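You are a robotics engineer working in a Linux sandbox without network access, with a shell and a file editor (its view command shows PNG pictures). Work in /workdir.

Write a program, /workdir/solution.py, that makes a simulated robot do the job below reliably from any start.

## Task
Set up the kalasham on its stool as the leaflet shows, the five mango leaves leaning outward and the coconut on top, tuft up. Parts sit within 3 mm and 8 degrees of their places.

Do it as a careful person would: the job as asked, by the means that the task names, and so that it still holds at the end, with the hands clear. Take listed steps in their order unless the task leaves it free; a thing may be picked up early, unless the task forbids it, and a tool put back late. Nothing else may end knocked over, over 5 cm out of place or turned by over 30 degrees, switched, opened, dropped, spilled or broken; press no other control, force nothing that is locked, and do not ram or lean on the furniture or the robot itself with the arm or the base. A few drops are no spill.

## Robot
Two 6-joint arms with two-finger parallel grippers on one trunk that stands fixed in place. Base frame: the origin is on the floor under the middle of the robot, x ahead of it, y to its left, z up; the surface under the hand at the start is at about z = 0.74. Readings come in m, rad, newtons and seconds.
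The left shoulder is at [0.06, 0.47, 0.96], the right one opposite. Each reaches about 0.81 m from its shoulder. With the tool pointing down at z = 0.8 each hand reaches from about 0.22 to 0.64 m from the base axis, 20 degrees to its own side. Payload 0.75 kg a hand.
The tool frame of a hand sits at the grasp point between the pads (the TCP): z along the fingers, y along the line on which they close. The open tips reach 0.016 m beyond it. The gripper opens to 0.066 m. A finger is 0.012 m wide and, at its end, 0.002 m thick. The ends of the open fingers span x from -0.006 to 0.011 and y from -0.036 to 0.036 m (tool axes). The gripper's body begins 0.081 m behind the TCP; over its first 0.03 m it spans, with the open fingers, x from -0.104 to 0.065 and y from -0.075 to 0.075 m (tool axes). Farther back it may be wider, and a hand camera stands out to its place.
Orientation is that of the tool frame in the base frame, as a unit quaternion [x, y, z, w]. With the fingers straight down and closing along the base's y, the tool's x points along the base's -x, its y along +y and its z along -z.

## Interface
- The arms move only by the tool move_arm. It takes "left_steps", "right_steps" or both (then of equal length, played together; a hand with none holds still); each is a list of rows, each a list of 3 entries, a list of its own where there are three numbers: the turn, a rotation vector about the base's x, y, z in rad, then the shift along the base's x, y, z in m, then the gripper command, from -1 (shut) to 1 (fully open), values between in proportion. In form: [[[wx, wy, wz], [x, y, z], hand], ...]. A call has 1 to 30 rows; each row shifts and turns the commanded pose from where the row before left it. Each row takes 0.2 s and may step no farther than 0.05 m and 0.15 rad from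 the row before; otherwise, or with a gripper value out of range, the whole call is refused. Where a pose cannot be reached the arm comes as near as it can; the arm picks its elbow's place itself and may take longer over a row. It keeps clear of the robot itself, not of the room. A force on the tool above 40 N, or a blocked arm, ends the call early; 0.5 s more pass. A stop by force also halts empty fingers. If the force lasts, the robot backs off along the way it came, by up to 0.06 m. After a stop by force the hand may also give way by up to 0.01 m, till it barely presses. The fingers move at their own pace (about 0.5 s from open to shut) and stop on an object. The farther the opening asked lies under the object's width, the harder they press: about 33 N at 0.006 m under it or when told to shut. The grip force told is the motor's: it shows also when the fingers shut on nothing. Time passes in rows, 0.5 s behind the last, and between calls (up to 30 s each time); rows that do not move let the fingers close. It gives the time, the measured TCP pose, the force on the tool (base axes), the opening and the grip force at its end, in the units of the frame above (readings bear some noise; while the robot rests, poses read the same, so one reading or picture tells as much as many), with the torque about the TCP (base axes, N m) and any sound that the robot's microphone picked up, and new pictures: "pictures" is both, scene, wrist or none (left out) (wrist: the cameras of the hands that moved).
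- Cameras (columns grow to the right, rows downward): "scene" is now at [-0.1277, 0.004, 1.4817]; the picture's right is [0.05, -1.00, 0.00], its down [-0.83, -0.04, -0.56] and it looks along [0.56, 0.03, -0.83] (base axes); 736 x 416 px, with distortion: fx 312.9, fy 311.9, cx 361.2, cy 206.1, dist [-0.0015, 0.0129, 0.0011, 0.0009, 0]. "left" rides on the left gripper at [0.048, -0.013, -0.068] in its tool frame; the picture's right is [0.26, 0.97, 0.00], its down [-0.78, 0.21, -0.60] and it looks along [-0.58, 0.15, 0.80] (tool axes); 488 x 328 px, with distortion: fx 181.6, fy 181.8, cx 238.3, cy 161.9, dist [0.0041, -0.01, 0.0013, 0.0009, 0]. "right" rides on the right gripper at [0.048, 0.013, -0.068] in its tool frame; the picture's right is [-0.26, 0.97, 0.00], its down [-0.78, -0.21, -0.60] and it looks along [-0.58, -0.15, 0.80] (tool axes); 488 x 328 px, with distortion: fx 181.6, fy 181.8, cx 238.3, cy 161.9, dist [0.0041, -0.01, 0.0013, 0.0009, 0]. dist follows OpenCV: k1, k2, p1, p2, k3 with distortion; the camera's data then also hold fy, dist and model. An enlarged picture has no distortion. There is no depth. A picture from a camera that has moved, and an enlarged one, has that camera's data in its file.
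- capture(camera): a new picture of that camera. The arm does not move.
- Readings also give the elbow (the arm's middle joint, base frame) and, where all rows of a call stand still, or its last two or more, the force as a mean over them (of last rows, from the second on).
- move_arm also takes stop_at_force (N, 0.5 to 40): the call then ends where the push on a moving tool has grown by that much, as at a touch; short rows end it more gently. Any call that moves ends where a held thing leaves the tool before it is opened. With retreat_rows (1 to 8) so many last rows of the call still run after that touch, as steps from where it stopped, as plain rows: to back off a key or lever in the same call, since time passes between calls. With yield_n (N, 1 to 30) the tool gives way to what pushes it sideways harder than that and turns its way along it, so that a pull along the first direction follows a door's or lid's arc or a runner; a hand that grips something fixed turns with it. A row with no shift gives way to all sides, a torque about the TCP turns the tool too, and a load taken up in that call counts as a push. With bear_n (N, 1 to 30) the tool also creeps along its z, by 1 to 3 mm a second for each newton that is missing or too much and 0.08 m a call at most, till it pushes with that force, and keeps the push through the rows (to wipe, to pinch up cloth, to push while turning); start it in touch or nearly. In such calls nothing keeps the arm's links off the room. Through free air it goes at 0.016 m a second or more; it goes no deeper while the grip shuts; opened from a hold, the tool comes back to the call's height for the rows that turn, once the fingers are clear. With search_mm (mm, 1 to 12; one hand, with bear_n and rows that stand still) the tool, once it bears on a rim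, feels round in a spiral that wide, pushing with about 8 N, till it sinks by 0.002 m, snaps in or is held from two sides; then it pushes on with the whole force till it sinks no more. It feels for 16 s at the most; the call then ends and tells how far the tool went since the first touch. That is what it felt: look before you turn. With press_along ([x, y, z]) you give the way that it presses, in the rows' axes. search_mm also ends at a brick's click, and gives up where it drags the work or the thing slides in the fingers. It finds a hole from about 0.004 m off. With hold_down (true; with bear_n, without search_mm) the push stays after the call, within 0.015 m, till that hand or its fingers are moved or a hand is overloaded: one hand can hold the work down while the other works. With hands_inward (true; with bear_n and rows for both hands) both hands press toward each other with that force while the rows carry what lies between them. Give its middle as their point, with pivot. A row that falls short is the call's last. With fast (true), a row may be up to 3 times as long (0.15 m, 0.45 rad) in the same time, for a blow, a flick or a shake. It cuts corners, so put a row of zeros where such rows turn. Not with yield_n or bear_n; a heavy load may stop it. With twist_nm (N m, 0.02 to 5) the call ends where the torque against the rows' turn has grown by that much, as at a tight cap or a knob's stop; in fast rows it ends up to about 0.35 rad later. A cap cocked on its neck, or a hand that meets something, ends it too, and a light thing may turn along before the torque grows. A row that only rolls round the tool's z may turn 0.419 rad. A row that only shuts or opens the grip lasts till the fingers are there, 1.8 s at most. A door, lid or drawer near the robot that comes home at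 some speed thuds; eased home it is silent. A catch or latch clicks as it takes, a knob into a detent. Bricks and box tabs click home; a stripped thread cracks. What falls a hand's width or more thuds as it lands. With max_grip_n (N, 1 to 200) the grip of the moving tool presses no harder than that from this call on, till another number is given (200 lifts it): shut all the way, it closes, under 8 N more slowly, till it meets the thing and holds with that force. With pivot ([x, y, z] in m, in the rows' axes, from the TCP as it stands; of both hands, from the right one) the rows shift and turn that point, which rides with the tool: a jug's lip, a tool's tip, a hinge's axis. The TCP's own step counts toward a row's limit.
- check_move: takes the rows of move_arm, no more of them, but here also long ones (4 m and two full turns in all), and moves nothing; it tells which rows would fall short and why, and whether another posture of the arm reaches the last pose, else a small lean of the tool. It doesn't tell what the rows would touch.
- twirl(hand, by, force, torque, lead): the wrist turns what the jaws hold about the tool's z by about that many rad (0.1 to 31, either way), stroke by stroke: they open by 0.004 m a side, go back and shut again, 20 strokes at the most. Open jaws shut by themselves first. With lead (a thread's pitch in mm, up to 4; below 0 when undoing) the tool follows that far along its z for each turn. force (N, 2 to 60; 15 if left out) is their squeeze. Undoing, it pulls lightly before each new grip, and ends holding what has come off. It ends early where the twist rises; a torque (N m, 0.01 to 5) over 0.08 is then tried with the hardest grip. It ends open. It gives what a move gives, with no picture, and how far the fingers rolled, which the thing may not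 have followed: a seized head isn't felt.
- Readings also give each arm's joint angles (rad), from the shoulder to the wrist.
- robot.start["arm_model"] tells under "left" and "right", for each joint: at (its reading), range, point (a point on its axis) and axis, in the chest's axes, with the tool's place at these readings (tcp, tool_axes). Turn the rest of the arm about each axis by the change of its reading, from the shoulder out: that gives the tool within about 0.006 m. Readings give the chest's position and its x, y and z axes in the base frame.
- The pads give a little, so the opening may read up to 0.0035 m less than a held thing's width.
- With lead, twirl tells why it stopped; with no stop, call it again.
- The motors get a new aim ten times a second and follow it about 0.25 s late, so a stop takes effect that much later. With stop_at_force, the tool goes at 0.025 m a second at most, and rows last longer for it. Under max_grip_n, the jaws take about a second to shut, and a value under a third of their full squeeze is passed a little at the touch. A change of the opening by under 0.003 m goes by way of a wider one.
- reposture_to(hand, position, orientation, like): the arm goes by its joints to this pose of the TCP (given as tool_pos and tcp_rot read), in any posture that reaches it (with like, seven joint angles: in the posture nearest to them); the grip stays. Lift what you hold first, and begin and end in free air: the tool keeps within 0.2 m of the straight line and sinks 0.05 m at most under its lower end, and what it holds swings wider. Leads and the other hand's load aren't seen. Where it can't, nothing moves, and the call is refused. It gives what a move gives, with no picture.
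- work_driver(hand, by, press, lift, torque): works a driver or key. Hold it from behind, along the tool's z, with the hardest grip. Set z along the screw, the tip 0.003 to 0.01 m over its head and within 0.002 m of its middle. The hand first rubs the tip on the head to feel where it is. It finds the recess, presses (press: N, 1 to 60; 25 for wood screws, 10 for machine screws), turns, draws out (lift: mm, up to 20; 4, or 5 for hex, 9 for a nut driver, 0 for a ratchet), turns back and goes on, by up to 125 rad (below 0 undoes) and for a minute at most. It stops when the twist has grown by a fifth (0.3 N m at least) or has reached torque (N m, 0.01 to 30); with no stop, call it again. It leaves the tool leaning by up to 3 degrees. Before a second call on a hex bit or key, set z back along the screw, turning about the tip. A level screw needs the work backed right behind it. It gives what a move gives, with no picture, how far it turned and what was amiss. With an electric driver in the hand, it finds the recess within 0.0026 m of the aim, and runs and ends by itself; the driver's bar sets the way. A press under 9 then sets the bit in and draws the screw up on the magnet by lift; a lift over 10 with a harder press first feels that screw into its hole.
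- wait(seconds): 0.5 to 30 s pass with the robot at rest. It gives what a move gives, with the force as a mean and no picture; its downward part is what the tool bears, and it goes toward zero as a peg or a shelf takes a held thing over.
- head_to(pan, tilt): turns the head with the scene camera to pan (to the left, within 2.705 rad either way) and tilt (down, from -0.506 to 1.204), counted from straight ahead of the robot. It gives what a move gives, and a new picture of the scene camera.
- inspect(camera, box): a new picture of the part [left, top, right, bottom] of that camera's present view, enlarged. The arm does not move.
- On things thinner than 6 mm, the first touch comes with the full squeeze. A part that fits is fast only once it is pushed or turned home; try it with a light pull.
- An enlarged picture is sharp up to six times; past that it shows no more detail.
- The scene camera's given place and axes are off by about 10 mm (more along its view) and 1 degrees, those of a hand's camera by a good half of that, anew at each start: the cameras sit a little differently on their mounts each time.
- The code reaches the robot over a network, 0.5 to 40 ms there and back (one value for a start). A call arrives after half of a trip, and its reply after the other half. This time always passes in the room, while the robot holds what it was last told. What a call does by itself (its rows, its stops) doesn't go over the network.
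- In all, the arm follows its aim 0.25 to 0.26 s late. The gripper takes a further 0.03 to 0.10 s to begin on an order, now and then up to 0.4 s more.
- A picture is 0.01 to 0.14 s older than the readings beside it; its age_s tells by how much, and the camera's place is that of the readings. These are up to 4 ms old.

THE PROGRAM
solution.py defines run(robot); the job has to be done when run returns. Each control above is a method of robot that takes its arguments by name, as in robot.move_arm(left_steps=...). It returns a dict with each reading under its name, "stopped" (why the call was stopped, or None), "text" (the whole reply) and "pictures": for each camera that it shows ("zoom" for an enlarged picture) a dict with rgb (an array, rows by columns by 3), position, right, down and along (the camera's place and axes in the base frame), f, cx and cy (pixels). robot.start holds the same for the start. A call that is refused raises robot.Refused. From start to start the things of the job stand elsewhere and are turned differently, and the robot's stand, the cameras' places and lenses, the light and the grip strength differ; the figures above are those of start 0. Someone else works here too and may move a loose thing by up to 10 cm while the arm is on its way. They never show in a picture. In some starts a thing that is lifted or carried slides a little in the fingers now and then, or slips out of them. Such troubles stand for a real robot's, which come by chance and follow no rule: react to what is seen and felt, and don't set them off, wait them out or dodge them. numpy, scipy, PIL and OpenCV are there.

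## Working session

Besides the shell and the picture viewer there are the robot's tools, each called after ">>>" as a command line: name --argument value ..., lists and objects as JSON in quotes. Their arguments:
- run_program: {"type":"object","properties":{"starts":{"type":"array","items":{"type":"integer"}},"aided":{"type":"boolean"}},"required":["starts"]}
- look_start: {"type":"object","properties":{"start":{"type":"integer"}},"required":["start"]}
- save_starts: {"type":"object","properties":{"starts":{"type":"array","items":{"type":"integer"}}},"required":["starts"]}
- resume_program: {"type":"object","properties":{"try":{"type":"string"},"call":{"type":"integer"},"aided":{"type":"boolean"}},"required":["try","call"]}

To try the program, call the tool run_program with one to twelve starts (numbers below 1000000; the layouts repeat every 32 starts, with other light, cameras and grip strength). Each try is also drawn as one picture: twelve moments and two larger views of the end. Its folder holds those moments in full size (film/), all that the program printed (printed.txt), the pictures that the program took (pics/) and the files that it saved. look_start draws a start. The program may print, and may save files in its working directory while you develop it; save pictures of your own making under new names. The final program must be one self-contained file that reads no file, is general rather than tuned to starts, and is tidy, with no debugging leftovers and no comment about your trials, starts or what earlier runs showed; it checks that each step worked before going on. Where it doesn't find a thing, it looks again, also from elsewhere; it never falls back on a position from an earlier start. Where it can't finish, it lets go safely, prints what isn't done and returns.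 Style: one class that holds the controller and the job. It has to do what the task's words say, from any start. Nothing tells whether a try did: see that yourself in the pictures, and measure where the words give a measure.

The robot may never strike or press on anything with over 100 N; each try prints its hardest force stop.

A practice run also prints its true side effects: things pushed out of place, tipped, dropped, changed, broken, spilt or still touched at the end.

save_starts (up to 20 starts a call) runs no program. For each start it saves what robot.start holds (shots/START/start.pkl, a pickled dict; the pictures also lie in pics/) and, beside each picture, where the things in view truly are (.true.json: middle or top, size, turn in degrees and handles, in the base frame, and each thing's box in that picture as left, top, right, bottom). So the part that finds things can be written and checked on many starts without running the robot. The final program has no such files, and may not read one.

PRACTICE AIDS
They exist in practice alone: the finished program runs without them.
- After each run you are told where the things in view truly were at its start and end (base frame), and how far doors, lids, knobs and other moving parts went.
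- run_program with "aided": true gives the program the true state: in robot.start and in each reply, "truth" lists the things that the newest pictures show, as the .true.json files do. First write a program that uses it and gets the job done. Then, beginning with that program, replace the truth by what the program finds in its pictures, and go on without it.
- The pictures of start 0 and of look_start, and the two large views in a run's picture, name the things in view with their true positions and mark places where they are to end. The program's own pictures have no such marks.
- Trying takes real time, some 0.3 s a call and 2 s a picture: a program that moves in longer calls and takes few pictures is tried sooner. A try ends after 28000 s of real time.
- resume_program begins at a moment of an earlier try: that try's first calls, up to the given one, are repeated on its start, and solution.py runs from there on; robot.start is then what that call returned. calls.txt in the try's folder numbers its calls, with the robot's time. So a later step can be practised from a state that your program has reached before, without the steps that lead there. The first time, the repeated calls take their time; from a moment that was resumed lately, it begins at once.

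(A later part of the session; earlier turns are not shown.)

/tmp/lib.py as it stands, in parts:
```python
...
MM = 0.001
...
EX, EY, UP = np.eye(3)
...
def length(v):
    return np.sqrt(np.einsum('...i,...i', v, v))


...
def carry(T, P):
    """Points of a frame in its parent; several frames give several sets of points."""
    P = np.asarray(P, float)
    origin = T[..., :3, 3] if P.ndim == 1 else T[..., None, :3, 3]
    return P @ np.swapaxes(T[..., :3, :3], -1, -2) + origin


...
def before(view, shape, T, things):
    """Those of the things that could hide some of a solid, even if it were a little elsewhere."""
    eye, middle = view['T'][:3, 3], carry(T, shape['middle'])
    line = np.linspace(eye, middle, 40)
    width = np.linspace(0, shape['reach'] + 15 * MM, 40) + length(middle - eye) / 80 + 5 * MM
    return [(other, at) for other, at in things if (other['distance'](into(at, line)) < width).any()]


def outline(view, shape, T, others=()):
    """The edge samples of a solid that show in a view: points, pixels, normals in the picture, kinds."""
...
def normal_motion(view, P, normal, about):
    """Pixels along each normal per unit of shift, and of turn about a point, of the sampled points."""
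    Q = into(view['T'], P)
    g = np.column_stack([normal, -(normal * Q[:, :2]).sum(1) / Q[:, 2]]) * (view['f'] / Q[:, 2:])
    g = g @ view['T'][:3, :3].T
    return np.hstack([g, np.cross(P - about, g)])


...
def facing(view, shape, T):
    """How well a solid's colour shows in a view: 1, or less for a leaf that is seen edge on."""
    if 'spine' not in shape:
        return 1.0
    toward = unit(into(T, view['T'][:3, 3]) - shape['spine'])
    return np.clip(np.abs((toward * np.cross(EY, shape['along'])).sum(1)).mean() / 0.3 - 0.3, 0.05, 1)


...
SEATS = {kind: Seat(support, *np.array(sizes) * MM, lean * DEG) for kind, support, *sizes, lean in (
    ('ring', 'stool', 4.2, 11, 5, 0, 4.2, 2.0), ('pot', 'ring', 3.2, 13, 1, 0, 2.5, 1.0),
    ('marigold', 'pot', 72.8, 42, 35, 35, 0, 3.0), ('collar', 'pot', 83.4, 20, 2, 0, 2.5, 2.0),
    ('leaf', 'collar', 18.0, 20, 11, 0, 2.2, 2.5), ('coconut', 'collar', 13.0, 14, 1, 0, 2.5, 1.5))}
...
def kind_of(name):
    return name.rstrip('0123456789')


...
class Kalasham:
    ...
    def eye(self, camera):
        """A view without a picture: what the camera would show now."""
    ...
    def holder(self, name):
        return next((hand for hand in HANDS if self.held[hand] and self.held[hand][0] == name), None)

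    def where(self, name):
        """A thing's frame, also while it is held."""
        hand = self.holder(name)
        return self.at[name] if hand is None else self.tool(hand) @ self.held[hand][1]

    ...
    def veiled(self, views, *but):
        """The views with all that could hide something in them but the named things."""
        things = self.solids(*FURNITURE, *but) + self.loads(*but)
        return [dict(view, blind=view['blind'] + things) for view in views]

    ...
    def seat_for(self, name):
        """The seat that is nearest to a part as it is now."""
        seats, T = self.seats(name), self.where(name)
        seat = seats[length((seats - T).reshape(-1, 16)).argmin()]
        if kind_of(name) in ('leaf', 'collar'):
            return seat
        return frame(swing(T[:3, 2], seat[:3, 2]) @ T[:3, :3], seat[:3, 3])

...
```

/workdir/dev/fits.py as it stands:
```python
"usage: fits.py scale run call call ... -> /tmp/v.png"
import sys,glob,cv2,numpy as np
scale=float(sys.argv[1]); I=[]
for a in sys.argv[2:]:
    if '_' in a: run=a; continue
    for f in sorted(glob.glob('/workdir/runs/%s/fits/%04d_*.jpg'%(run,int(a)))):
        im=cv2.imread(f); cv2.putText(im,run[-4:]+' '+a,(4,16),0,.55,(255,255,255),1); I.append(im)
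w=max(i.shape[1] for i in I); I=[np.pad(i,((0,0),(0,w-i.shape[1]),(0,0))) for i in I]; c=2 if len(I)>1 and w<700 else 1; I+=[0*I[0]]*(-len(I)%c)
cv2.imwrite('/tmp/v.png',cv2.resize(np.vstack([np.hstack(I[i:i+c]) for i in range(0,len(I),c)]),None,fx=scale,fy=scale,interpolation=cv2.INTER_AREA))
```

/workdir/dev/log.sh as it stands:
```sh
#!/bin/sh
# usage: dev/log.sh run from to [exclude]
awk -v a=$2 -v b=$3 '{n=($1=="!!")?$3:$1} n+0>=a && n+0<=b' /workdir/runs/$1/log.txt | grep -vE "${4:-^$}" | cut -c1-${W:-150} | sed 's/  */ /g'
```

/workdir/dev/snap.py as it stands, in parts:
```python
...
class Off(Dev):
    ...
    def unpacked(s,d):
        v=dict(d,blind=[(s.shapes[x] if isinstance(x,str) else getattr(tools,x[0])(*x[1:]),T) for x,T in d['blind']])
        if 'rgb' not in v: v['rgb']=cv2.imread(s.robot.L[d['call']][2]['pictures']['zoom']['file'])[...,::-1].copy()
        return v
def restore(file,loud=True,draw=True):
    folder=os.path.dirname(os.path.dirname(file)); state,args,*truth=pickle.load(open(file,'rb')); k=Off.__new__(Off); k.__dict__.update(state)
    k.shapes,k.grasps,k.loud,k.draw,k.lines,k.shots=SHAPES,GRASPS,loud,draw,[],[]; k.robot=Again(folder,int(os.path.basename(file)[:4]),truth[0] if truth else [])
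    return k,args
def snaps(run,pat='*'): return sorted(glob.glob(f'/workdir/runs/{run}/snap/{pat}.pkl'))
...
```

View /workdir/start0/pics/000_scene.png

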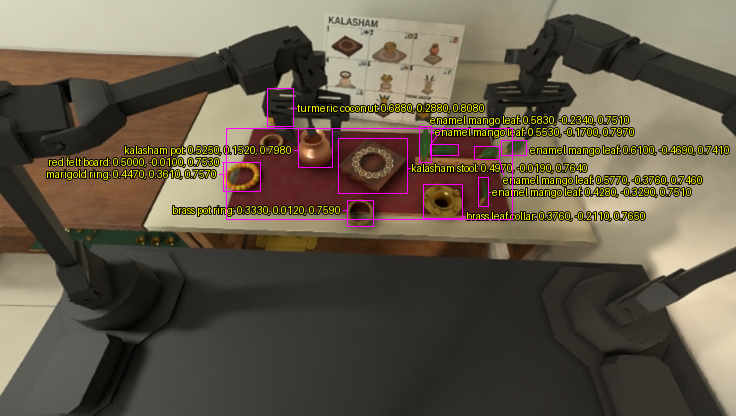

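```bash
cd /workdir && dev/log.sh 016_start34 395 600 'settle|fit collar'
```

```text
 398 792s fit leaf3 0.65 0.78/58 0.72/81 moved 1.1mm 0.4° err[-1 0 1] tilt 1/1
 405 803s fit leaf3 0.65 0.86/58 0.68/85 moved 0.5mm 0.1° err[-2 0 1] tilt 1/1
 411 813s fit leaf3 0.66 0.86/57 0.70/85 moved 0.5mm 0.0° err[-1 0 1] tilt 1/1
 419 827s fit leaf3 0.66 0.86/58 0.69/85 moved 0.2mm 0.0° err[-2 0 2] tilt 1/1
 422 830s fit leaf3 0.62 0.86/44 0.63/68 moved 0.4mm 0.5° err[-2 1 2] tilt 0/1
 422 830s misfit leaf3 [-0.5 0.5 0.9] 0.9°
 423 834s grip left miss [0.2 0.3 2.8] -> [0.2 0.3 2.9] w 11.6 F 0.2 lean 51
 426 836s fit leaf3 0.64 0.85/52 0.66/84 moved 3.0mm 2.6° err[-2 -2 0] tilt 3/4
 426 836s misfit leaf3 [ 1.2 -1.2 -1.8] 2.8°
 426 836s SEATED leaf3
 431 848s see leaf right ['leaf2 0.87 err[ 0 -2 -1] tilt 58/58']
 431 848s approach right leaf2 w2 tip [ 7. -4. 36.] cost 1.9
 434 858s fit leaf2 0.82 0.92/78 0.88/100 moved 2.1mm 0.5° err[1 0 0] tilt 58/58
 439 869s grip right miss [-0.1 0.2 -1. ] -> [-1. 0.3 2.7] w 1.5 F 32.7 lean 44
 442 871s load leaf2 0.79 0.76/32 0.91/78 tries 1 shift [ 0. 0.2 -0.8] turn [-3. -1. 3.] w 1.0 err[1 0 2] tilt 68/67
 442 871s pass right
 443 875s approach left leaf2 w2 tip [37. -0. 70.] cost 0.6
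 446 881s fit leaf2 0.66 0.69/64 0.75/68 moved 2.1mm 1.3° err[-1 -1 -2] tilt 38/37
 450 890s grip left miss [-0.2 0.4 0.4] -> [0.2 0.3 0.4] w 1.9 F 33.1 lean 56
 451 891s grip right miss [0.4 1.9 2.9] -> [0.8 2.1 2.6] w 12.9 F 0.3 lean 77
 455 898s load leaf2 0.79 0.95/53 0.78/47 tries 1 shift [-0.7 0.3 -0.9] turn [-2. 1. 0.] w 1.9 err[ 0 0 -1] tilt 38/38
 455 898s place left leaf2
 461 918s fit leaf2 0.82 0.00/0 0.92/65 moved 1.8mm 0.2° err[-1 0 0] tilt 1/2
 464 921s fit leaf2 0.82 0.00/0 0.94/65 moved 0.5mm 0.4° err[-1 0 0] tilt 1/2
 469 929s fit leaf2 0.83 0.00/0 0.95/65 moved 0.3mm 0.3° err[-1 0 0] tilt 0/1
 472 932s fit leaf2 0.82 0.00/0 0.92/61 moved 0.6mm 0.7° err[-1 1 0] tilt 2/2
 472 932s misfit leaf2 [-0.5 0.9 11.6] 1.7°
 481 948s fit leaf2 0.83 0.00/0 0.93/65 moved 0.2mm 0.6° err[-1 0 1] tilt 1/2
 485 953s fit leaf2 0.81 0.00/0 0.91/65 moved 0.2mm 0.2° err[0 1 0] tilt 1/2
 488 956s fit leaf2 0.83 0.00/0 0.93/61 moved 0.6mm 1.0° err[0 1 1] tilt 2/3
 488 956s misfit leaf2 [ 0.1 -0.1 12. ] 2.0°
 497 972s fit leaf2 0.84 0.00/0 0.95/65 moved 0.6mm 0.7° err[0 1 1] tilt 1/2
 500 976s fit leaf2 0.81 0.00/0 0.91/61 moved 0.7mm 1.3° err[0 1 1] tilt 1/3
 500 976s misfit leaf2 [-0.5 -1. 12.1] 1.3°
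 506 985s fit leaf2 0.82 0.00/0 0.92/65 moved 0.4mm 1.1° err[0 1 1] tilt 1/2
 509 988s fit leaf2 0.83 0.00/0 0.93/65 moved 0.1mm 0.1° err[-1 1 0] tilt 1/2
 512 991s fit leaf2 0.79 0.00/0 0.88/61 moved 0.7mm 1.5° err[0 0 1] tilt 3/3
 512 991s misfit leaf2 [ 0.3 -0.1 12.4] 2.4°
 519 1003s fit leaf2 0.83 0.00/0 0.93/65 moved 0.5mm 0.7° err[0 1 0] tilt 1/2
 522 1006s fit leaf2 0.82 0.00/0 0.92/61 moved 0.5mm 1.2° err[0 1 0] tilt 2/2
 522 1006s misfit leaf2 [-0.8 -0. 12.2] 1.2°
 529 1018s fit leaf2 0.82 0.00/0 0.92/65 moved 0.5mm 1.4° err[0 0 1] tilt 1/2
 534 1025s fit leaf2 0.82 0.00/0 0.92/65 moved 0.2mm 0.1° err[0 1 0] tilt 1/1
 537 1028s fit leaf2 0.78 0.00/0 0.87/61 moved 0.7mm 1.5° err[0 0 0] tilt 2/3
 537 1028s misfit leaf2 [-0.1 0.2 11.9] 2.3°
 538 1031s SETBACK Setback: the leaf does not go into its place.
 543 1043s load leaf2 0.74 0.77/53 0.93/53 tries 1 shift [-0.8 -0.6 -0.8] turn [ 1. 0. -1.] w 1.8 err[0 0 0] tilt 50/49
 543 1043s review
 544 1043s fit stool 0.64 0.65/157 moved 0.3mm 0.0° err[0 0 0] tilt 0/0
 547 1050s fit marigold 0.69 0.72/56 0.85/7 moved 0.4mm 0.4° err[0 0 1] tilt 1/1
 547 1050s misfit marigold [ 1.3 -0.5 0.6] 1.0°
 547 1050s fit leaf5 0.72 0.78/88 0.83/59 moved 3.6mm 1.3° err[-2 0 0] tilt 3/4
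 547 1050s misfit leaf5 [ 0.6 0.2 -0.8] 3.1°
 547 1050s fit leaf4 0.47 0.35/43 0.79/37 moved 2.0mm 2.3° err[-6 -1 0] tilt 3/4
 547 1050s misfit leaf4 [-0.1 0.2 -0.7] 3.7°
 547 1050s fit leaf3 0.66 0.90/54 0.66/69 moved 1.2mm 0.5° err[ 1 -1 -1] tilt 3/4
 547 1050s misfit leaf3 [ 1.7 -1. -1.5] 3.8°
 548 1059s reviewed ['ring', 'pot', 'marigold', 'collar', 'leaf5', 'leaf4', 'leaf3']
 548 1059s place left leaf2
 553 1074s fit leaf2 0.56 0.00/0 0.83/67 moved 0.6mm 3.6° err[-1 0 0] tilt 3/2
 561 1090s fit leaf2 0.62 0.00/0 0.85/67 moved 0.6mm 0.7° err[-1 1 1] tilt 0/5
 568 1102s fit leaf2 0.61 0.00/0 0.82/67 moved 0.4mm 0.6° err[-1 1 1] tilt 0/5
 571 1105s fit leaf2 0.68 0.00/0 0.86/39 moved 1.0mm 0.8° err[-1 1 1] tilt 2/5
 571 1105s misfit leaf2 [1.8 0.3 0.9] 2.2°
 572 1107s grip left miss [-0. -1.4 0.5] -> [-0.2 -1. -0.6] w 11.7 F 0.0 lean 51
!! call 573 None ['heard: thud']
 575 1109s fit leaf2 0.04 0.00/0 0.16/43 moved 1.1mm 0.8° err[-60 -70 2] tilt 0/4
 575 1109s NOT SEATED leaf2
 575 1109s SETBACK Setback: the leaf does not sit well.
 575 1109s review
 578 1122s fit stool 0.65 0.66/157 moved 0.1mm 0.0° err[0 0 0] tilt 0/0
 581 1130s fit pot 0.60 0.78/39 0.80/10 moved 0.5mm 0.3° err[0 0 1] tilt 1/0
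 581 1130s misfit pot [ 1.8 -0.9 0. ] 1.1°
 581 1130s fit marigold 0.67 0.74/51 0.64/19 moved 0.2mm 0.3° err[0 0 1] tilt 1/1
 581 1130s misfit marigold [ 1.1 -0.2 0.5] 1.2°
 581 1130s fit leaf5 0.73 0.80/89 0.79/21 moved 0.5mm 0.9° err[-1 0 0] tilt 4/4
 581 1130s misfit leaf5 [0.8 0.8 0.1] 4.5°
 581 1130s fit leaf4 0.70 0.80/89 0.78/31 moved 1.1mm 2.0° err[-3 1 0] tilt 2/4
 581 1130s misfit leaf4 [ 0.1 -0. -0.2] 2.3°
 581 1130s fit leaf3 0.67 0.91/53 0.64/65 moved 0.6mm 0.3° err[ 0 -1 -2] tilt 3/4
 581 1130s misfit leaf3 [ 1.5 -0.8 -1.7] 3.3°
 581 1130s fit leaf2 0.09 0.64/47 0.24/66 moved 6.2mm 3.8° err[-60 -70 2] tilt 0/4
 582 1140s reviewed ['ring', 'pot', 'marigold', 'collar', 'leaf5', 'leaf4', 'leaf3']
 585 1144s see leaf right ['leaf1 0.80 err[0 1 0] tilt 65/66']
 585 1144s SETBACK Setback: there is no way to grasp the leaf.
 585 1144s review
 587 1153s fit stool 0.65 0.65/157 moved 0.0mm 0.0° err[0 0 0] tilt 0/0
 590 1161s fit ring 0.85 0.94/21 0.84/27 moved 0.7mm 0.9° err[-1 0 0] tilt 1/0
 590 1161s misfit ring [-0.4 -1. -0.6] 0.7°
 590 1161s fit pot 0.65 0.80/40 0.80/54 moved 0.3mm 0.9° err[0 0 1] tilt 1/0
 590 1161s misfit pot [ 1. -0.8 0.2] 1.0°
 590 1161s fit marigold 0.73 0.72/50 0.79/73 moved 0.8mm 1.8° err[0 0 0] tilt 1/1
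 590 1161s misfit marigold [ 0.6 -0.1 0.1] 1.2°
 590 1161s fit leaf5 0.70 0.82/88 0.77/44 moved 1.5mm 0.9° err[-1 0 -1] tilt 3/4
 590 1161s misfit leaf5 [ 1.2 0.7 -0.7] 3.4°
 590 1161s fit leaf4 0.77 0.80/90 0.97/43 moved 2.0mm 1.1° err[-1 1 -1] tilt 3/4
 590 1161s misfit leaf4 [ 0.2 -0.2 -0. ] 3.4°
 590 1161s fit leaf3 0.75 0.91/54 0.77/42 moved 0.9mm 0.6° err[-1 -1 -2] tilt 3/4
 590 1161s misfit leaf3 [-0.2 -1.1 -0.5] 3.0°
 591 1170s reviewed ['ring', 'pot', 'marigold', 'collar', 'leaf5', 'leaf4', 'leaf3']
 594 1174s see leaf right ['leaf1 0.80 err[ 0 1 -1] tilt 66/66']
 594 1174s approach right leaf1 w3 tip [ 0. -3. 17.] cost 2.7
 597 1184s fit leaf1 0.75 0.86/79 0.82/92 moved 0.7mm 0.8° err[1 0 0] tilt 65/66
 597 1184s SETBACK Setback: there is no way to grasp the leaf.
 597 1184s review
 599 1188s fit stool 0.65 0.65/161 moved 0.0mm 0.0° err[0 0 0] tilt 0/0
```

```bash
cd /workdir && dev/log.sh 016_start34 455 575 'settle|fit leaf|grip' | grep collar | head -30; python3 dev/fits.py 1 016_start34 469 472 568 571
```

```text
 461 918s fit collar 0.72 0.96/11 0.79/280 moved 1.3mm 0.4° err[-2 0 3] tilt 0/0
 464 921s fit collar 0.69 0.00/0 0.78/276 moved 1.0mm 0.1° err[-1 -1 3] tilt 0/0
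 469 929s fit collar 0.70 0.00/0 0.78/275 moved 0.5mm 0.1° err[-1 -1 3] tilt 0/0
 472 932s fit collar 0.71 0.00/0 0.78/270 moved 0.6mm 0.1° err[-1 -1 3] tilt 0/0
 481 948s fit collar 0.71 0.00/0 0.78/272 moved 0.4mm 0.1° err[-1 -1 4] tilt 0/0
 485 953s fit collar 0.71 0.00/0 0.79/270 moved 0.2mm 0.0° err[-1 -1 4] tilt 0/0
 488 956s fit collar 0.70 0.00/0 0.77/266 moved 0.1mm 0.0° err[-1 -1 4] tilt 0/0
 497 972s fit collar 0.69 0.00/0 0.78/268 moved 0.5mm 0.2° err[-1 -1 4] tilt 0/0
 500 976s fit collar 0.69 0.00/0 0.78/263 moved 0.2mm 0.0° err[-1 -1 4] tilt 0/0
 506 985s fit collar 0.69 0.00/0 0.78/263 moved 0.3mm 0.1° err[ 0 -1 4] tilt 0/0
 509 988s fit collar 0.69 0.00/0 0.78/265 moved 0.2mm 0.1° err[-1 -1 4] tilt 0/0
 512 991s fit collar 0.69 0.00/0 0.77/264 moved 0.3mm 0.0° err[-1 -1 3] tilt 0/0
 519 1003s fit collar 0.69 1.00/1 0.77/263 moved 0.4mm 0.0° err[ 0 -1 4] tilt 0/0
 522 1006s fit collar 0.69 0.00/0 0.78/263 moved 0.1mm 0.1° err[ 0 -1 4] tilt 0/0
 529 1018s fit collar 0.69 0.00/0 0.77/263 moved 0.3mm 0.1° err[ 0 -1 4] tilt 0/0
 534 1025s fit collar 0.70 0.00/0 0.77/264 moved 0.1mm 0.0° err[ 0 -1 4] tilt 0/0
 537 1028s fit collar 0.70 0.00/0 0.79/263 moved 0.3mm 0.0° err[ 0 -1 3] tilt 0/0
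 547 1050s fit collar 0.71 0.75/323 0.76/324 moved 2.1mm 0.2° err[-2 0 2] tilt 0/0
 547 1050s misfit collar [ 0.4 -0.5 0.5] 3.1°
 548 1059s reviewed ['ring', 'pot', 'marigold', 'collar', 'leaf5', 'leaf4', 'leaf3']
 553 1074s fit collar 0.72 0.93/10 0.78/291 moved 1.1mm 0.2° err[-2 -1 2] tilt 0/0
 561 1090s fit collar 0.71 0.00/0 0.78/292 moved 0.9mm 0.0° err[-1 -1 2] tilt 0/0
 568 1102s fit collar 0.71 0.00/0 0.78/290 moved 0.5mm 0.1° err[-1 -1 2] tilt 0/0
 571 1105s fit collar 0.67 0.55/17 0.75/299 moved 1.5mm 0.0° err[ 0 -1 1] tilt 0/0
 575 1109s fit collar 0.71 0.75/28 0.78/300 moved 1.2mm 0.2° err[-1 0 2] tilt 0/0
```

View /tmp/v.png

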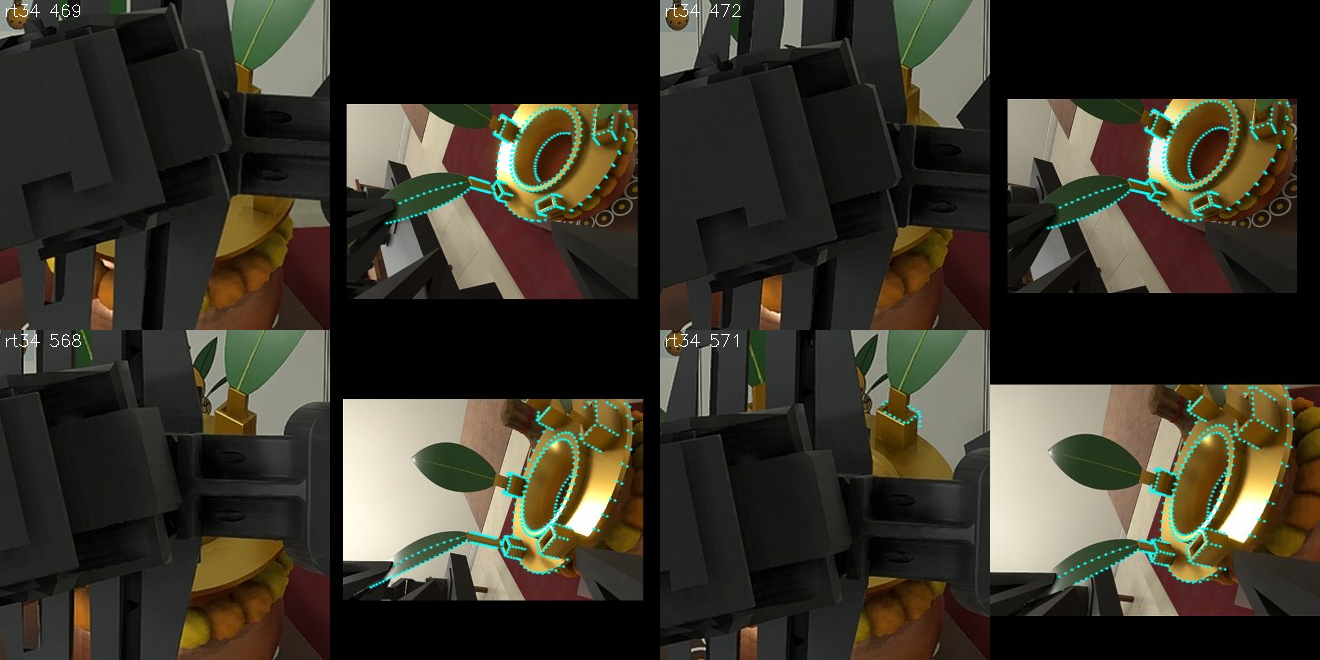

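```bash
cd /workdir && for d in runs/01[2-6]_start*; do echo -n "$d: "; grep -B1 -E "SEATED marigold" $d/log.txt | grep misfit | cut -c12- | tr -d '\n'; grep "approach.*marigold" $d/log.txt | cut -c12-| tr -d '\n'; echo; done; for d in runs/016_start3[49] runs/016_start44; do echo == $d; grep -E "approach.*leaf|pass|place.*leaf|SETB|put" $d/log.txt | cut -c1-100| sed 's/  */ /g'; done
```

```text
runs/012_start32: 
runs/012_start37: 
runs/012_start39: 
runs/012_start41: 
runs/013_start32: 
runs/013_start37: 
runs/013_start39: 
runs/013_start41: 
runs/014_start32: approach left marigold w16 tip [11. 41. -5.] cost 0.2approach left marigold w16 tip [ 0. 42. -5.] cost 0.2
runs/014_start37: approach left marigold w16 tip [-42. -10.  -5.] cost 0.1approach left marigold w16 tip [-38. -20.  -5.] cost 0.1approach left marigold w16 tip [-38. -20.  -5.] cost 0.1
runs/014_start39: approach left marigold w16 tip [30. 30. -5.] cost 0.1approach left marigold w16 tip [30. 30. -5.] cost 0.1approach left marigold w16 tip [30. 30. -5.] cost 0.1
runs/014_start41: approach left marigold w16 tip [-23.  35.  -4.] cost 0.2
runs/015_start32:   misfit marigold [0.4 1.  0.2] 1.1mm 0.8°approach left marigold w16 tip [ 0. 42. -5.] cost 0.2
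runs/015_start34:   misfit marigold [-0.  -0.5 -0.7] 0.8mm 1.7°approach left marigold w16 tip [42. 10. -3.] cost 0.2
runs/015_start37:   misfit marigold [-0.6  0.2 -0.5] 0.8mm 1.2°approach left marigold w16 tip [-21. -36.  -5.] cost 0.2
runs/015_start39:   misfit marigold [-0.7 -1.3 -0.9] 1.8mm 2.2°approach left marigold w16 tip [30. 30. -5.] cost 0.1
runs/015_start41: 
runs/015_start44:   misfit marigold [-0.7  0.1 -0.9] 1.2mm 1.3°approach left marigold w16 tip [21. 36. -5.] cost 0.2
runs/016_start32:   misfit marigold [-0.5 -0.5  0.2] 1.3°approach left marigold w16 tip [ 0. 42. -5.] cost 0.2
runs/016_start34:   misfit marigold [ 0.7 -0.8  0.2] 1.8°approach left marigold w16 tip [42. 10. -3.] cost 0.2approach left marigold w16 tip [-1. 43. -3.] cost 0.2
runs/016_start37:   misfit marigold [ 0.7  0.3 -0.4] 1.0°approach left marigold w16 tip [-21. -36.  -5.] cost 0.2
runs/016_start39:   misfit marigold [-0.8 -0.2  0.1] 1.3°approach left marigold w16 tip [30. 30. -5.] cost 0.1
runs/016_start41:   misfit marigold [ 1.5 -3.7  0.4] 4.7°approach left marigold w16 tip [-23.  35.  -4.] cost 0.2
runs/016_start44:   misfit marigold [-1.1  0.4 -0.8] 0.1°approach left marigold w16 tip [21. 36. -5.] cost 0.2
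== runs/016_start34
 248 459s approach right leaf5 w2 tip [10. -6. 40.] cost 0.4
 258 482s pass right
 260 491s approach left leaf5 w2 tip [20. 4. 53.] cost 1.1
 274 516s SETBACK Setback: the leaf was not passed on as it should be.
 283 539s place left leaf5
 307 593s approach right leaf4 w34 tip [24. 0. 49.] cost 1.0
 317 611s pass right
 319 621s approach left leaf4 w2 tip [37. 2. 70.] cost 0.6
 332 645s pass left
 333 651s approach right leaf4 w2 tip [ 8. 6. 37.] cost 0.1
 345 672s place right leaf4
 366 721s approach right leaf3 w34 tip [21. 0. 49.] cost 1.2
 377 744s pass right
 379 754s approach left leaf3 w2 tip [37. -0. 70.] cost 0.6
 392 778s place left leaf3
 431 848s approach right leaf2 w2 tip [ 7. -4. 36.] cost 1.9
 442 871s pass right
 443 875s approach left leaf2 w2 tip [37. -0. 70.] cost 0.6
 455 898s place left leaf2
 538 1031s SETBACK Setback: the leaf does not go into its place.
 548 1059s place left leaf2
 575 1109s SETBACK Setback: the leaf does not sit well.
 585 1144s SETBACK Setback: there is no way to grasp the leaf.
 594 1174s approach right leaf1 w3 tip [ 0. -3. 17.] cost 2.7
 597 1184s SETBACK Setback: there is no way to grasp the leaf.
 606 1209s SETBACK Setback: there is no way to grasp the leaf.
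 607 1218s END Not in place: leaf1, leaf2, coconut.
== runs/016_start39
 201 410s approach right leaf3 w34 tip [23. 0. 47.] cost 1.0
 212 429s place right leaf3
 235 484s approach right leaf1 w2 tip [ 9. 0. 39.] cost 0.8
 246 504s pass right
 248 515s approach left leaf1 w2 tip [29. 6. 62.] cost 0.4
 261 539s pass left
 263 551s approach right leaf1 w2 tip [10. -5. 41.] cost 0.1
 276 575s pass right
 277 578s approach left leaf1 w33 tip [34. 0. 59.] cost 1.0
 291 606s place left leaf1
 315 657s approach right leaf2 w2 tip [ 9. 0. 39.] cost 0.8
 327 681s place right leaf2
 352 739s approach right leaf4 w2 tip [ 9. -6. 39.] cost 1.1
 363 760s place right leaf4
 386 811s approach right leaf5 w2 tip [30. 0. 63.] cost 1.8
 401 844s SETBACK Setback: the leaf is not in the hand as it should be.
 410 872s approach right leaf5 w2 tip [42. 0. 74.] cost 2.0
 420 898s pass right
 422 908s approach left leaf5 w2 tip [39. -5. 72.] cost 0.6
 436 934s pass left
 437 939s approach right leaf5 w2 tip [20. -4. 53.] cost 1.1
 450 962s place right leaf5
 474 1028s approach left leaf3 w2 tip [28. -5. 61.] cost 0.4
 487 1053s place left leaf3
 493 1066s SETBACK Setback: the leaf and the collar cannot be made out together.
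 504 1100s place left leaf3
 533 1169s approach right leaf1 w2 tip [27. 4. 60.] cost 0.4
 543 1185s place right leaf1
 548 1196s SETBACK Setback: the leaf and the collar cannot be made out together.
 559 1234s place right leaf1
 578 1270s approach left leaf3 w2 tip [ 8. -6. 37.] cost 0.1
 595 1306s SETBACK Setback: the leaf is not in the hand as it should be.
 605 1334s SETBACK Setback: the collar is not where it was.
 624 1378s SETBACK Setback: the fingers shut to 0 mm instead of 14.
 625 1381s END Not in place: collar, leaf1, leaf2, leaf3, leaf4, leaf5, coconut.
== runs/016_start44
 209 409s approach right leaf2 w2 tip [ 8. 6. 37.] cost 0.1
 222 442s SETBACK Setback: the leaf is not in the hand as it should be.
 231 460s approach right leaf2 w2 tip [ 8. 6. 37.] cost 0.1
 244 491s SETBACK Setback: the leaf is not in the hand as it should be.
 253 508s approach right leaf2 w2 tip [ 8. 6. 37.] cost 0.1
 267 542s SETBACK Setback: the leaf is not in the hand as it should be.
 277 566s approach right leaf2 w2 tip [ 8. 6. 37.] cost 0.1
 290 595s SETBACK Setback: the leaf is not in the hand as it should be.
 301 620s approach right leaf2 w2 tip [ 8. 6. 37.] cost 0.4
 314 649s SETBACK Setback: the leaf is not in the hand as it should be.
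 323 669s approach right leaf2 w2 tip [ 8. 6. 37.] cost 0.1
 337 700s SETBACK Setback: the leaf is not in the hand as it should be.
 338 703s END Not in place: leaf1, leaf2, leaf3, leaf4, leaf5, coconut.grep: runs/012_start32/log.txt: No such file or directory
grep: runs/012_start32/log.txt: No such file or directory
grep: runs/012_start37/log.txt: No such file or directory
grep: runs/012_start37/log.txt: No such file or directory
grep: runs/012_start39/log.txt: No such file or directory
grep: runs/012_start39/log.txt: No such file or directory
grep: runs/012_start41/log.txt: No such file or directory
grep: runs/012_start41/log.txt: No such file or directory
```

```bash
cd /workdir && cat src/b_arm* | sed -n 1,70p; grep -n "^def \|^[A-Z]" src/a_math*; dev/log.sh 016_start32 195 260 'fit collar|settle' | head -40
```

```text
# ---------------------------------------------------------------- arms
# Postures are six motor angles: waist, shoulder, elbow, forearm roll, wrist pitch, wrist roll. An arm is
# a dict of its dimensions; its "errors" say how the real one differs from the one that the readings assume.

HANDS = ('left', 'right')
SIDE = {'left': 1.0, 'right': -1.0}
OTHER = {'left': 'right', 'right': 'left'}
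LOWEST = np.array([-2.0, -1.2, 0.42, -2.95, 0.22, -2.95])
HIGHEST = np.array([2.0, 1.17, 2.85, 2.95, 2.1, 2.95])
WRIST_TO_TCP = 0.1997
FLANGE = np.array([[0, 0, 1.0], [0, 1, 0], [-1, 0, 0]])
# Expected size of the errors: joint zeros, shoulder place, link lengths, camera shift, camera turn.
ERROR_SPREAD = np.r_[[0.015] * 3, [0.05] * 3, [4 * MM] * 3, [2 * MM] * 3, [6 * MM] * 3, [0.01] * 3]
# How far the soft joints trail their aim, give way per metre of lever, and must move to slide again.
FRICTION = np.array([4.5, 12, 5, 2, 2, 4]) / 1000
SAG = np.array([0, 50, 25, 120, 50, 0]) / 1000
RUN_UP = np.array([10, 16, 16, 30, 26, 30]) / 1000


def make_arm(hand, mount, errors=np.zeros(len(ERROR_SPREAD))):
    return dict(zero=errors[:6], shoulder=np.array([0.06, 0.47 * SIDE[hand], 0.96]) + errors[6:9],
                links=np.array([0.06, 0.3, 0.3]) + errors[9:12],
                mount=frame(rot(errors[15:18]) @ mount[:3, :3], mount[:3, 3] + errors[12:15]))


def linkage(arm, q):
    """Tool frames and elbow places for postures."""
    q = np.asarray(q, float) + arm['zero']
    ahead, upper, fore = arm['links']
    waist = spin(2, q[..., 0])
    elbow = arm['shoulder'] + waist @ spin(1, q[..., 1]) @ np.array([ahead, 0, upper])
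    forearm = waist @ spin(1, q[..., 1] + q[..., 2] - np.pi / 2)
    hand = forearm @ spin(0, q[..., 3]) @ spin(1, q[..., 4]) @ spin(0, q[..., 5])
    return frame(hand @ FLANGE, elbow + forearm[..., 0] * fore + hand[..., 0] * WRIST_TO_TCP), elbow


def postures(arm, T, flip=1.0):
    """Postures for tool frames, elbow up; a frame out of reach gives a straight elbow."""
    ahead, upper, fore = arm['links']
    long, bend = np.hypot(ahead, upper), np.arctan2(ahead, upper)
    wrist = T[..., :3, 3] - T[..., :3, 2] * WRIST_TO_TCP - arm['shoulder']
    waist = np.arctan2(wrist[..., 1], wrist[..., 0])
    fold = np.arccos(np.clip((length(wrist) ** 2 - long ** 2 - fore ** 2) / (2 * long * fore), -1, 1))
    shoulder = (np.arctan2(length(wrist[..., :2]), wrist[..., 2]) - bend
                - np.arctan2(fore * np.sin(fold), long + fore * np.cos(fold)))
    M = spin(1, np.pi / 2 - shoulder - fold - bend) @ spin(2, -waist) @ T[..., :3, :3] @ FLANGE.T
    return np.stack([waist, shoulder, fold + bend, np.arctan2(flip * M[..., 1, 0], -flip * M[..., 2, 0]),
                     flip * np.arccos(np.clip(M[..., 0, 0], -1, 1)),
                     np.arctan2(flip * M[..., 0, 1], flip * M[..., 0, 2])], -1) - arm['zero']


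def levers(arm, q, point):
    """How fast each joint raises a point of the tool."""
    return (carry(linkage(arm, q + 1e-4 * np.eye(6))[0], point) - carry(linkage(arm, q)[0], point))[:, 2] / 1e-4


def slack(q):
    """How far postures stay inside the working range of the joints (below 0: outside)."""
    return np.minimum(q - LOWEST, HIGHEST - q).min(-1)


def rest_posture(hand):
    return np.array([-0.1 * SIDE[hand], -0.3, 1.6, 0, 1.6, 0])


def travel(a, b):
    """A measure of the way between postures, about in metres."""
    return length((a - b) * [0.5, 0.5, 0.35, 0.12, 0.2, 0.08])


14:MM = 0.001
15:DEG = np.pi / 180
16:EX, EY, UP = np.eye(3)
21:def unit(v):
26:def length(v):
30:def rot(v):
34:def spin(axis, a):
44:def rotvec(R):
48:def angle(a, b):
52:def wrap(a, period=2 * np.pi):
56:def heading(a):
60:def bearing(v):
64:def swing(a, b):
69:def axes(z, y):
76:def frame(R=np.eye(3), p=(0, 0, 0)):
82:def inverse(T):
87:def carry(T, P):
94:def into(T, P):
98:def shifted(T, d):
102:def turned(T, w, about):
107:def combinations(*choices):
112:def gap(A, B):
 195 401s grip right miss [ 0.6 -0.1 -0.3] -> [-0.5 1.9 0.5] w 2.7 F 27.1 lean 60
!! call 196 stopped in row 8 (right hand): the force on the tool passed its limit at 40 N (the readings are from after the stop); the commanded pose i
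 196 403s SETBACK Setback: the right arm stopped: stopped in row 8 (right hand): the force on the tool passed its limit at 40 N (the readings are fro
!! call 197 stopped in row 6 (right hand): the force on the tool passed its limit at 40 N (the readings are from after the stop); the commanded pose i
 197 404s SETBACK Setback: the right arm stopped: stopped in row 6 (right hand): the force on the tool passed its limit at 40 N (the readings are fro
!! call 198 stopped in row 5 (right hand): the force on the tool passed its limit at 40 N (the readings are from after the stop); the commanded pose i
 198 406s SETBACK Setback: the right arm stopped: stopped in row 5 (right hand): the force on the tool passed its limit at 40 N (the readings are fro
!! call 199 stopped in row 5 (right hand): the force on the tool passed its limit at 40 N (the readings are from after the stop); the commanded pose i
 199 407s SETBACK Setback: the right arm stopped: stopped in row 5 (right hand): the force on the tool passed its limit at 40 N (the readings are fro
!! call 200 stopped in row 5 (right hand): the force on the tool passed its limit at 40 N (the readings are from after the stop); the commanded pose i
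 200 409s SETBACK Setback: the right arm stopped: stopped in row 5 (right hand): the force on the tool passed its limit at 40 N (the readings are fro
!! call 201 stopped in row 5 (right hand): the force on the tool passed its limit at 40 N (the readings are from after the stop); the commanded pose i
 201 410s SETBACK Setback: the right arm stopped: stopped in row 5 (right hand): the force on the tool passed its limit at 40 N (the readings are fro
 201 410s put down right
 201 410s put down right
 201 410s put down right
 201 410s END Not in place: leaf1, leaf2, leaf3, leaf4, leaf5, coconut.
 201 410s cpu 78.511533426
```

```bash
cd /workdir && export OMP_NUM_THREADS=1 OPENBLAS_NUM_THREADS=1 && cat > /tmp/b1.py <<'E'
import sys; sys.path.insert(0,'/workdir/dev')
from snap import *
def insight(view, parts, focus, blind, zoom):
    gains=[]
    for shape,T in parts:
        others=before(view,shape,T,blind+[p for p in parts if p[1] is not T])
        P,_,normal,_=outline(dict(view,blind=[]),shape,T,others)
        J=normal_motion(view,P,normal,focus)[:,:3]*np.exp(-length(P-focus)/0.05)[:,None]*zoom*MM
        gains.append(J.T@J*facing(view,shape,T)**2)
    return np.array(gains)
blur=lambda g: np.sqrt(np.trace(np.linalg.inv(g+0.1*np.eye(3)),axis1=1,axis2=2).sum())
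for run in ('016_start34','016_start39','016_start44','016_start37'):
    last=None
    for f in snaps(run,'*measure'):
        k,(spreads,views)=restore(f,False,False)
        names=list(spreads)
        if len(names)!=2 or not k.holder(names[0]): continue
        hand=k.holder(names[0]); T=k.where(names[0])
        if length((T-k.seat_for(names[0]))[:3,3])>(SEATS[kind_of(names[0])].hover+4*MM): continue
        key=(names[0],tuple(np.round(views[1]['T'][:3,3],2)))
        if key==last: continue
        last=key
        views=[k.unpacked(v) for v in views]; parts=[(k.shape(n),k.where(n)) for n in names]
        focus=carry(T,UP*parts[0][0]['skin'][:,2].min())
        g=[insight(v,parts,focus,v['blind'],1) for v in views]
        own=k.veiled([k.eye(hand)],*names)[0]; go=insight(own,parts,focus,own['blind'],2.7)
        print(run,f[-16:-12],names[0],'head %.2f watch %.2f own %.2f | h+w %.2f  all %.2f'%(blur(g[0]),blur(g[1]),blur(go),blur(g[0]+g[1]),blur(g[0]+g[1]+go)))
E
python3 /tmp/b1.py
```

```text
016_start34 0074 ring head 4.13 watch 1.03 own 0.63 | h+w 0.45  all 0.25
016_start34 0159 pot head 4.40 watch 1.07 own 5.57 | h+w 0.52  all 0.45
016_start34 0207 marigold head 4.27 watch 1.15 own 0.79 | h+w 0.39  all 0.21
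016_start34 0236 collar head 3.88 watch 1.00 own 2.87 | h+w 0.40  all 0.25
016_start34 0239 collar head 4.02 watch 0.94 own 5.48 | h+w 0.51  all 0.49
016_start34 0295 leaf5 head 3.59 watch 2.49 own 7.28 | h+w 0.31  all 0.31
016_start34 0354 leaf4 head 3.57 watch 2.25 own 7.43 | h+w 0.30  all 0.30
016_start34 0405 leaf3 head 3.69 watch 1.99 own 3.33 | h+w 0.39  all 0.35
016_start34 0464 leaf2 head 7.75 watch 2.31 own 2.09 | h+w 2.31  all 0.38
016_start34 0561 leaf2 head 7.75 watch 2.11 own 1.75 | h+w 2.11  all 0.31
016_start39 0076 ring head 4.00 watch 1.09 own 0.50 | h+w 0.56  all 0.28
016_start39 0113 pot head 3.48 watch 1.06 own 3.43 | h+w 0.38  all 0.33
016_start39 0157 marigold head 3.84 watch 1.12 own 0.53 | h+w 0.38  all 0.21
016_start39 0189 collar head 3.62 watch 0.90 own 1.92 | h+w 0.33  all 0.20
016_start39 0223 leaf3 head 3.90 watch 2.33 own 0.66 | h+w 0.43  all 0.27
016_start39 0303 leaf1 head 3.67 watch 2.42 own 5.51 | h+w 0.31  all 0.27
016_start39 0340 leaf2 head 6.40 watch 1.18 own 4.16 | h+w 1.09  all 0.46
016_start39 0374 leaf4 head 4.07 watch 1.99 own 6.87 | h+w 0.92  all 0.90
016_start39 0460 leaf5 head 6.28 watch 1.61 own 5.83 | h+w 1.54  all 1.44
016_start39 0515 leaf3 head 3.57 watch 2.23 own 7.25 | h+w 0.32  all 0.32
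016_start39 0570 leaf1 head 3.63 watch 2.38 own 4.08 | h+w 0.32  all 0.28
016_start44 0074 ring head 4.11 watch 1.12 own 0.65 | h+w 0.61  all 0.31
016_start44 0134 pot head 3.81 watch 1.10 own 3.18 | h+w 0.44  all 0.36
016_start44 0168 marigold head 4.02 watch 0.71 own 0.64 | h+w 0.32  all 0.20
016_start44 0197 collar head 3.96 watch 0.81 own 3.02 | h+w 0.39  all 0.23
016_start37 0075 ring head 4.12 watch 1.09 own 0.56 | h+w 0.56  all 0.29
016_start37 0113 pot head 3.74 watch 1.28 own 2.49 | h+w 0.47  all 0.36
016_start37 0158 pot head 3.76 watch 0.98 own 3.12 | h+w 0.41  all 0.32
016_start37 0190 marigold head 3.57 watch 0.83 own 1.09 | h+w 0.34  all 0.20
```

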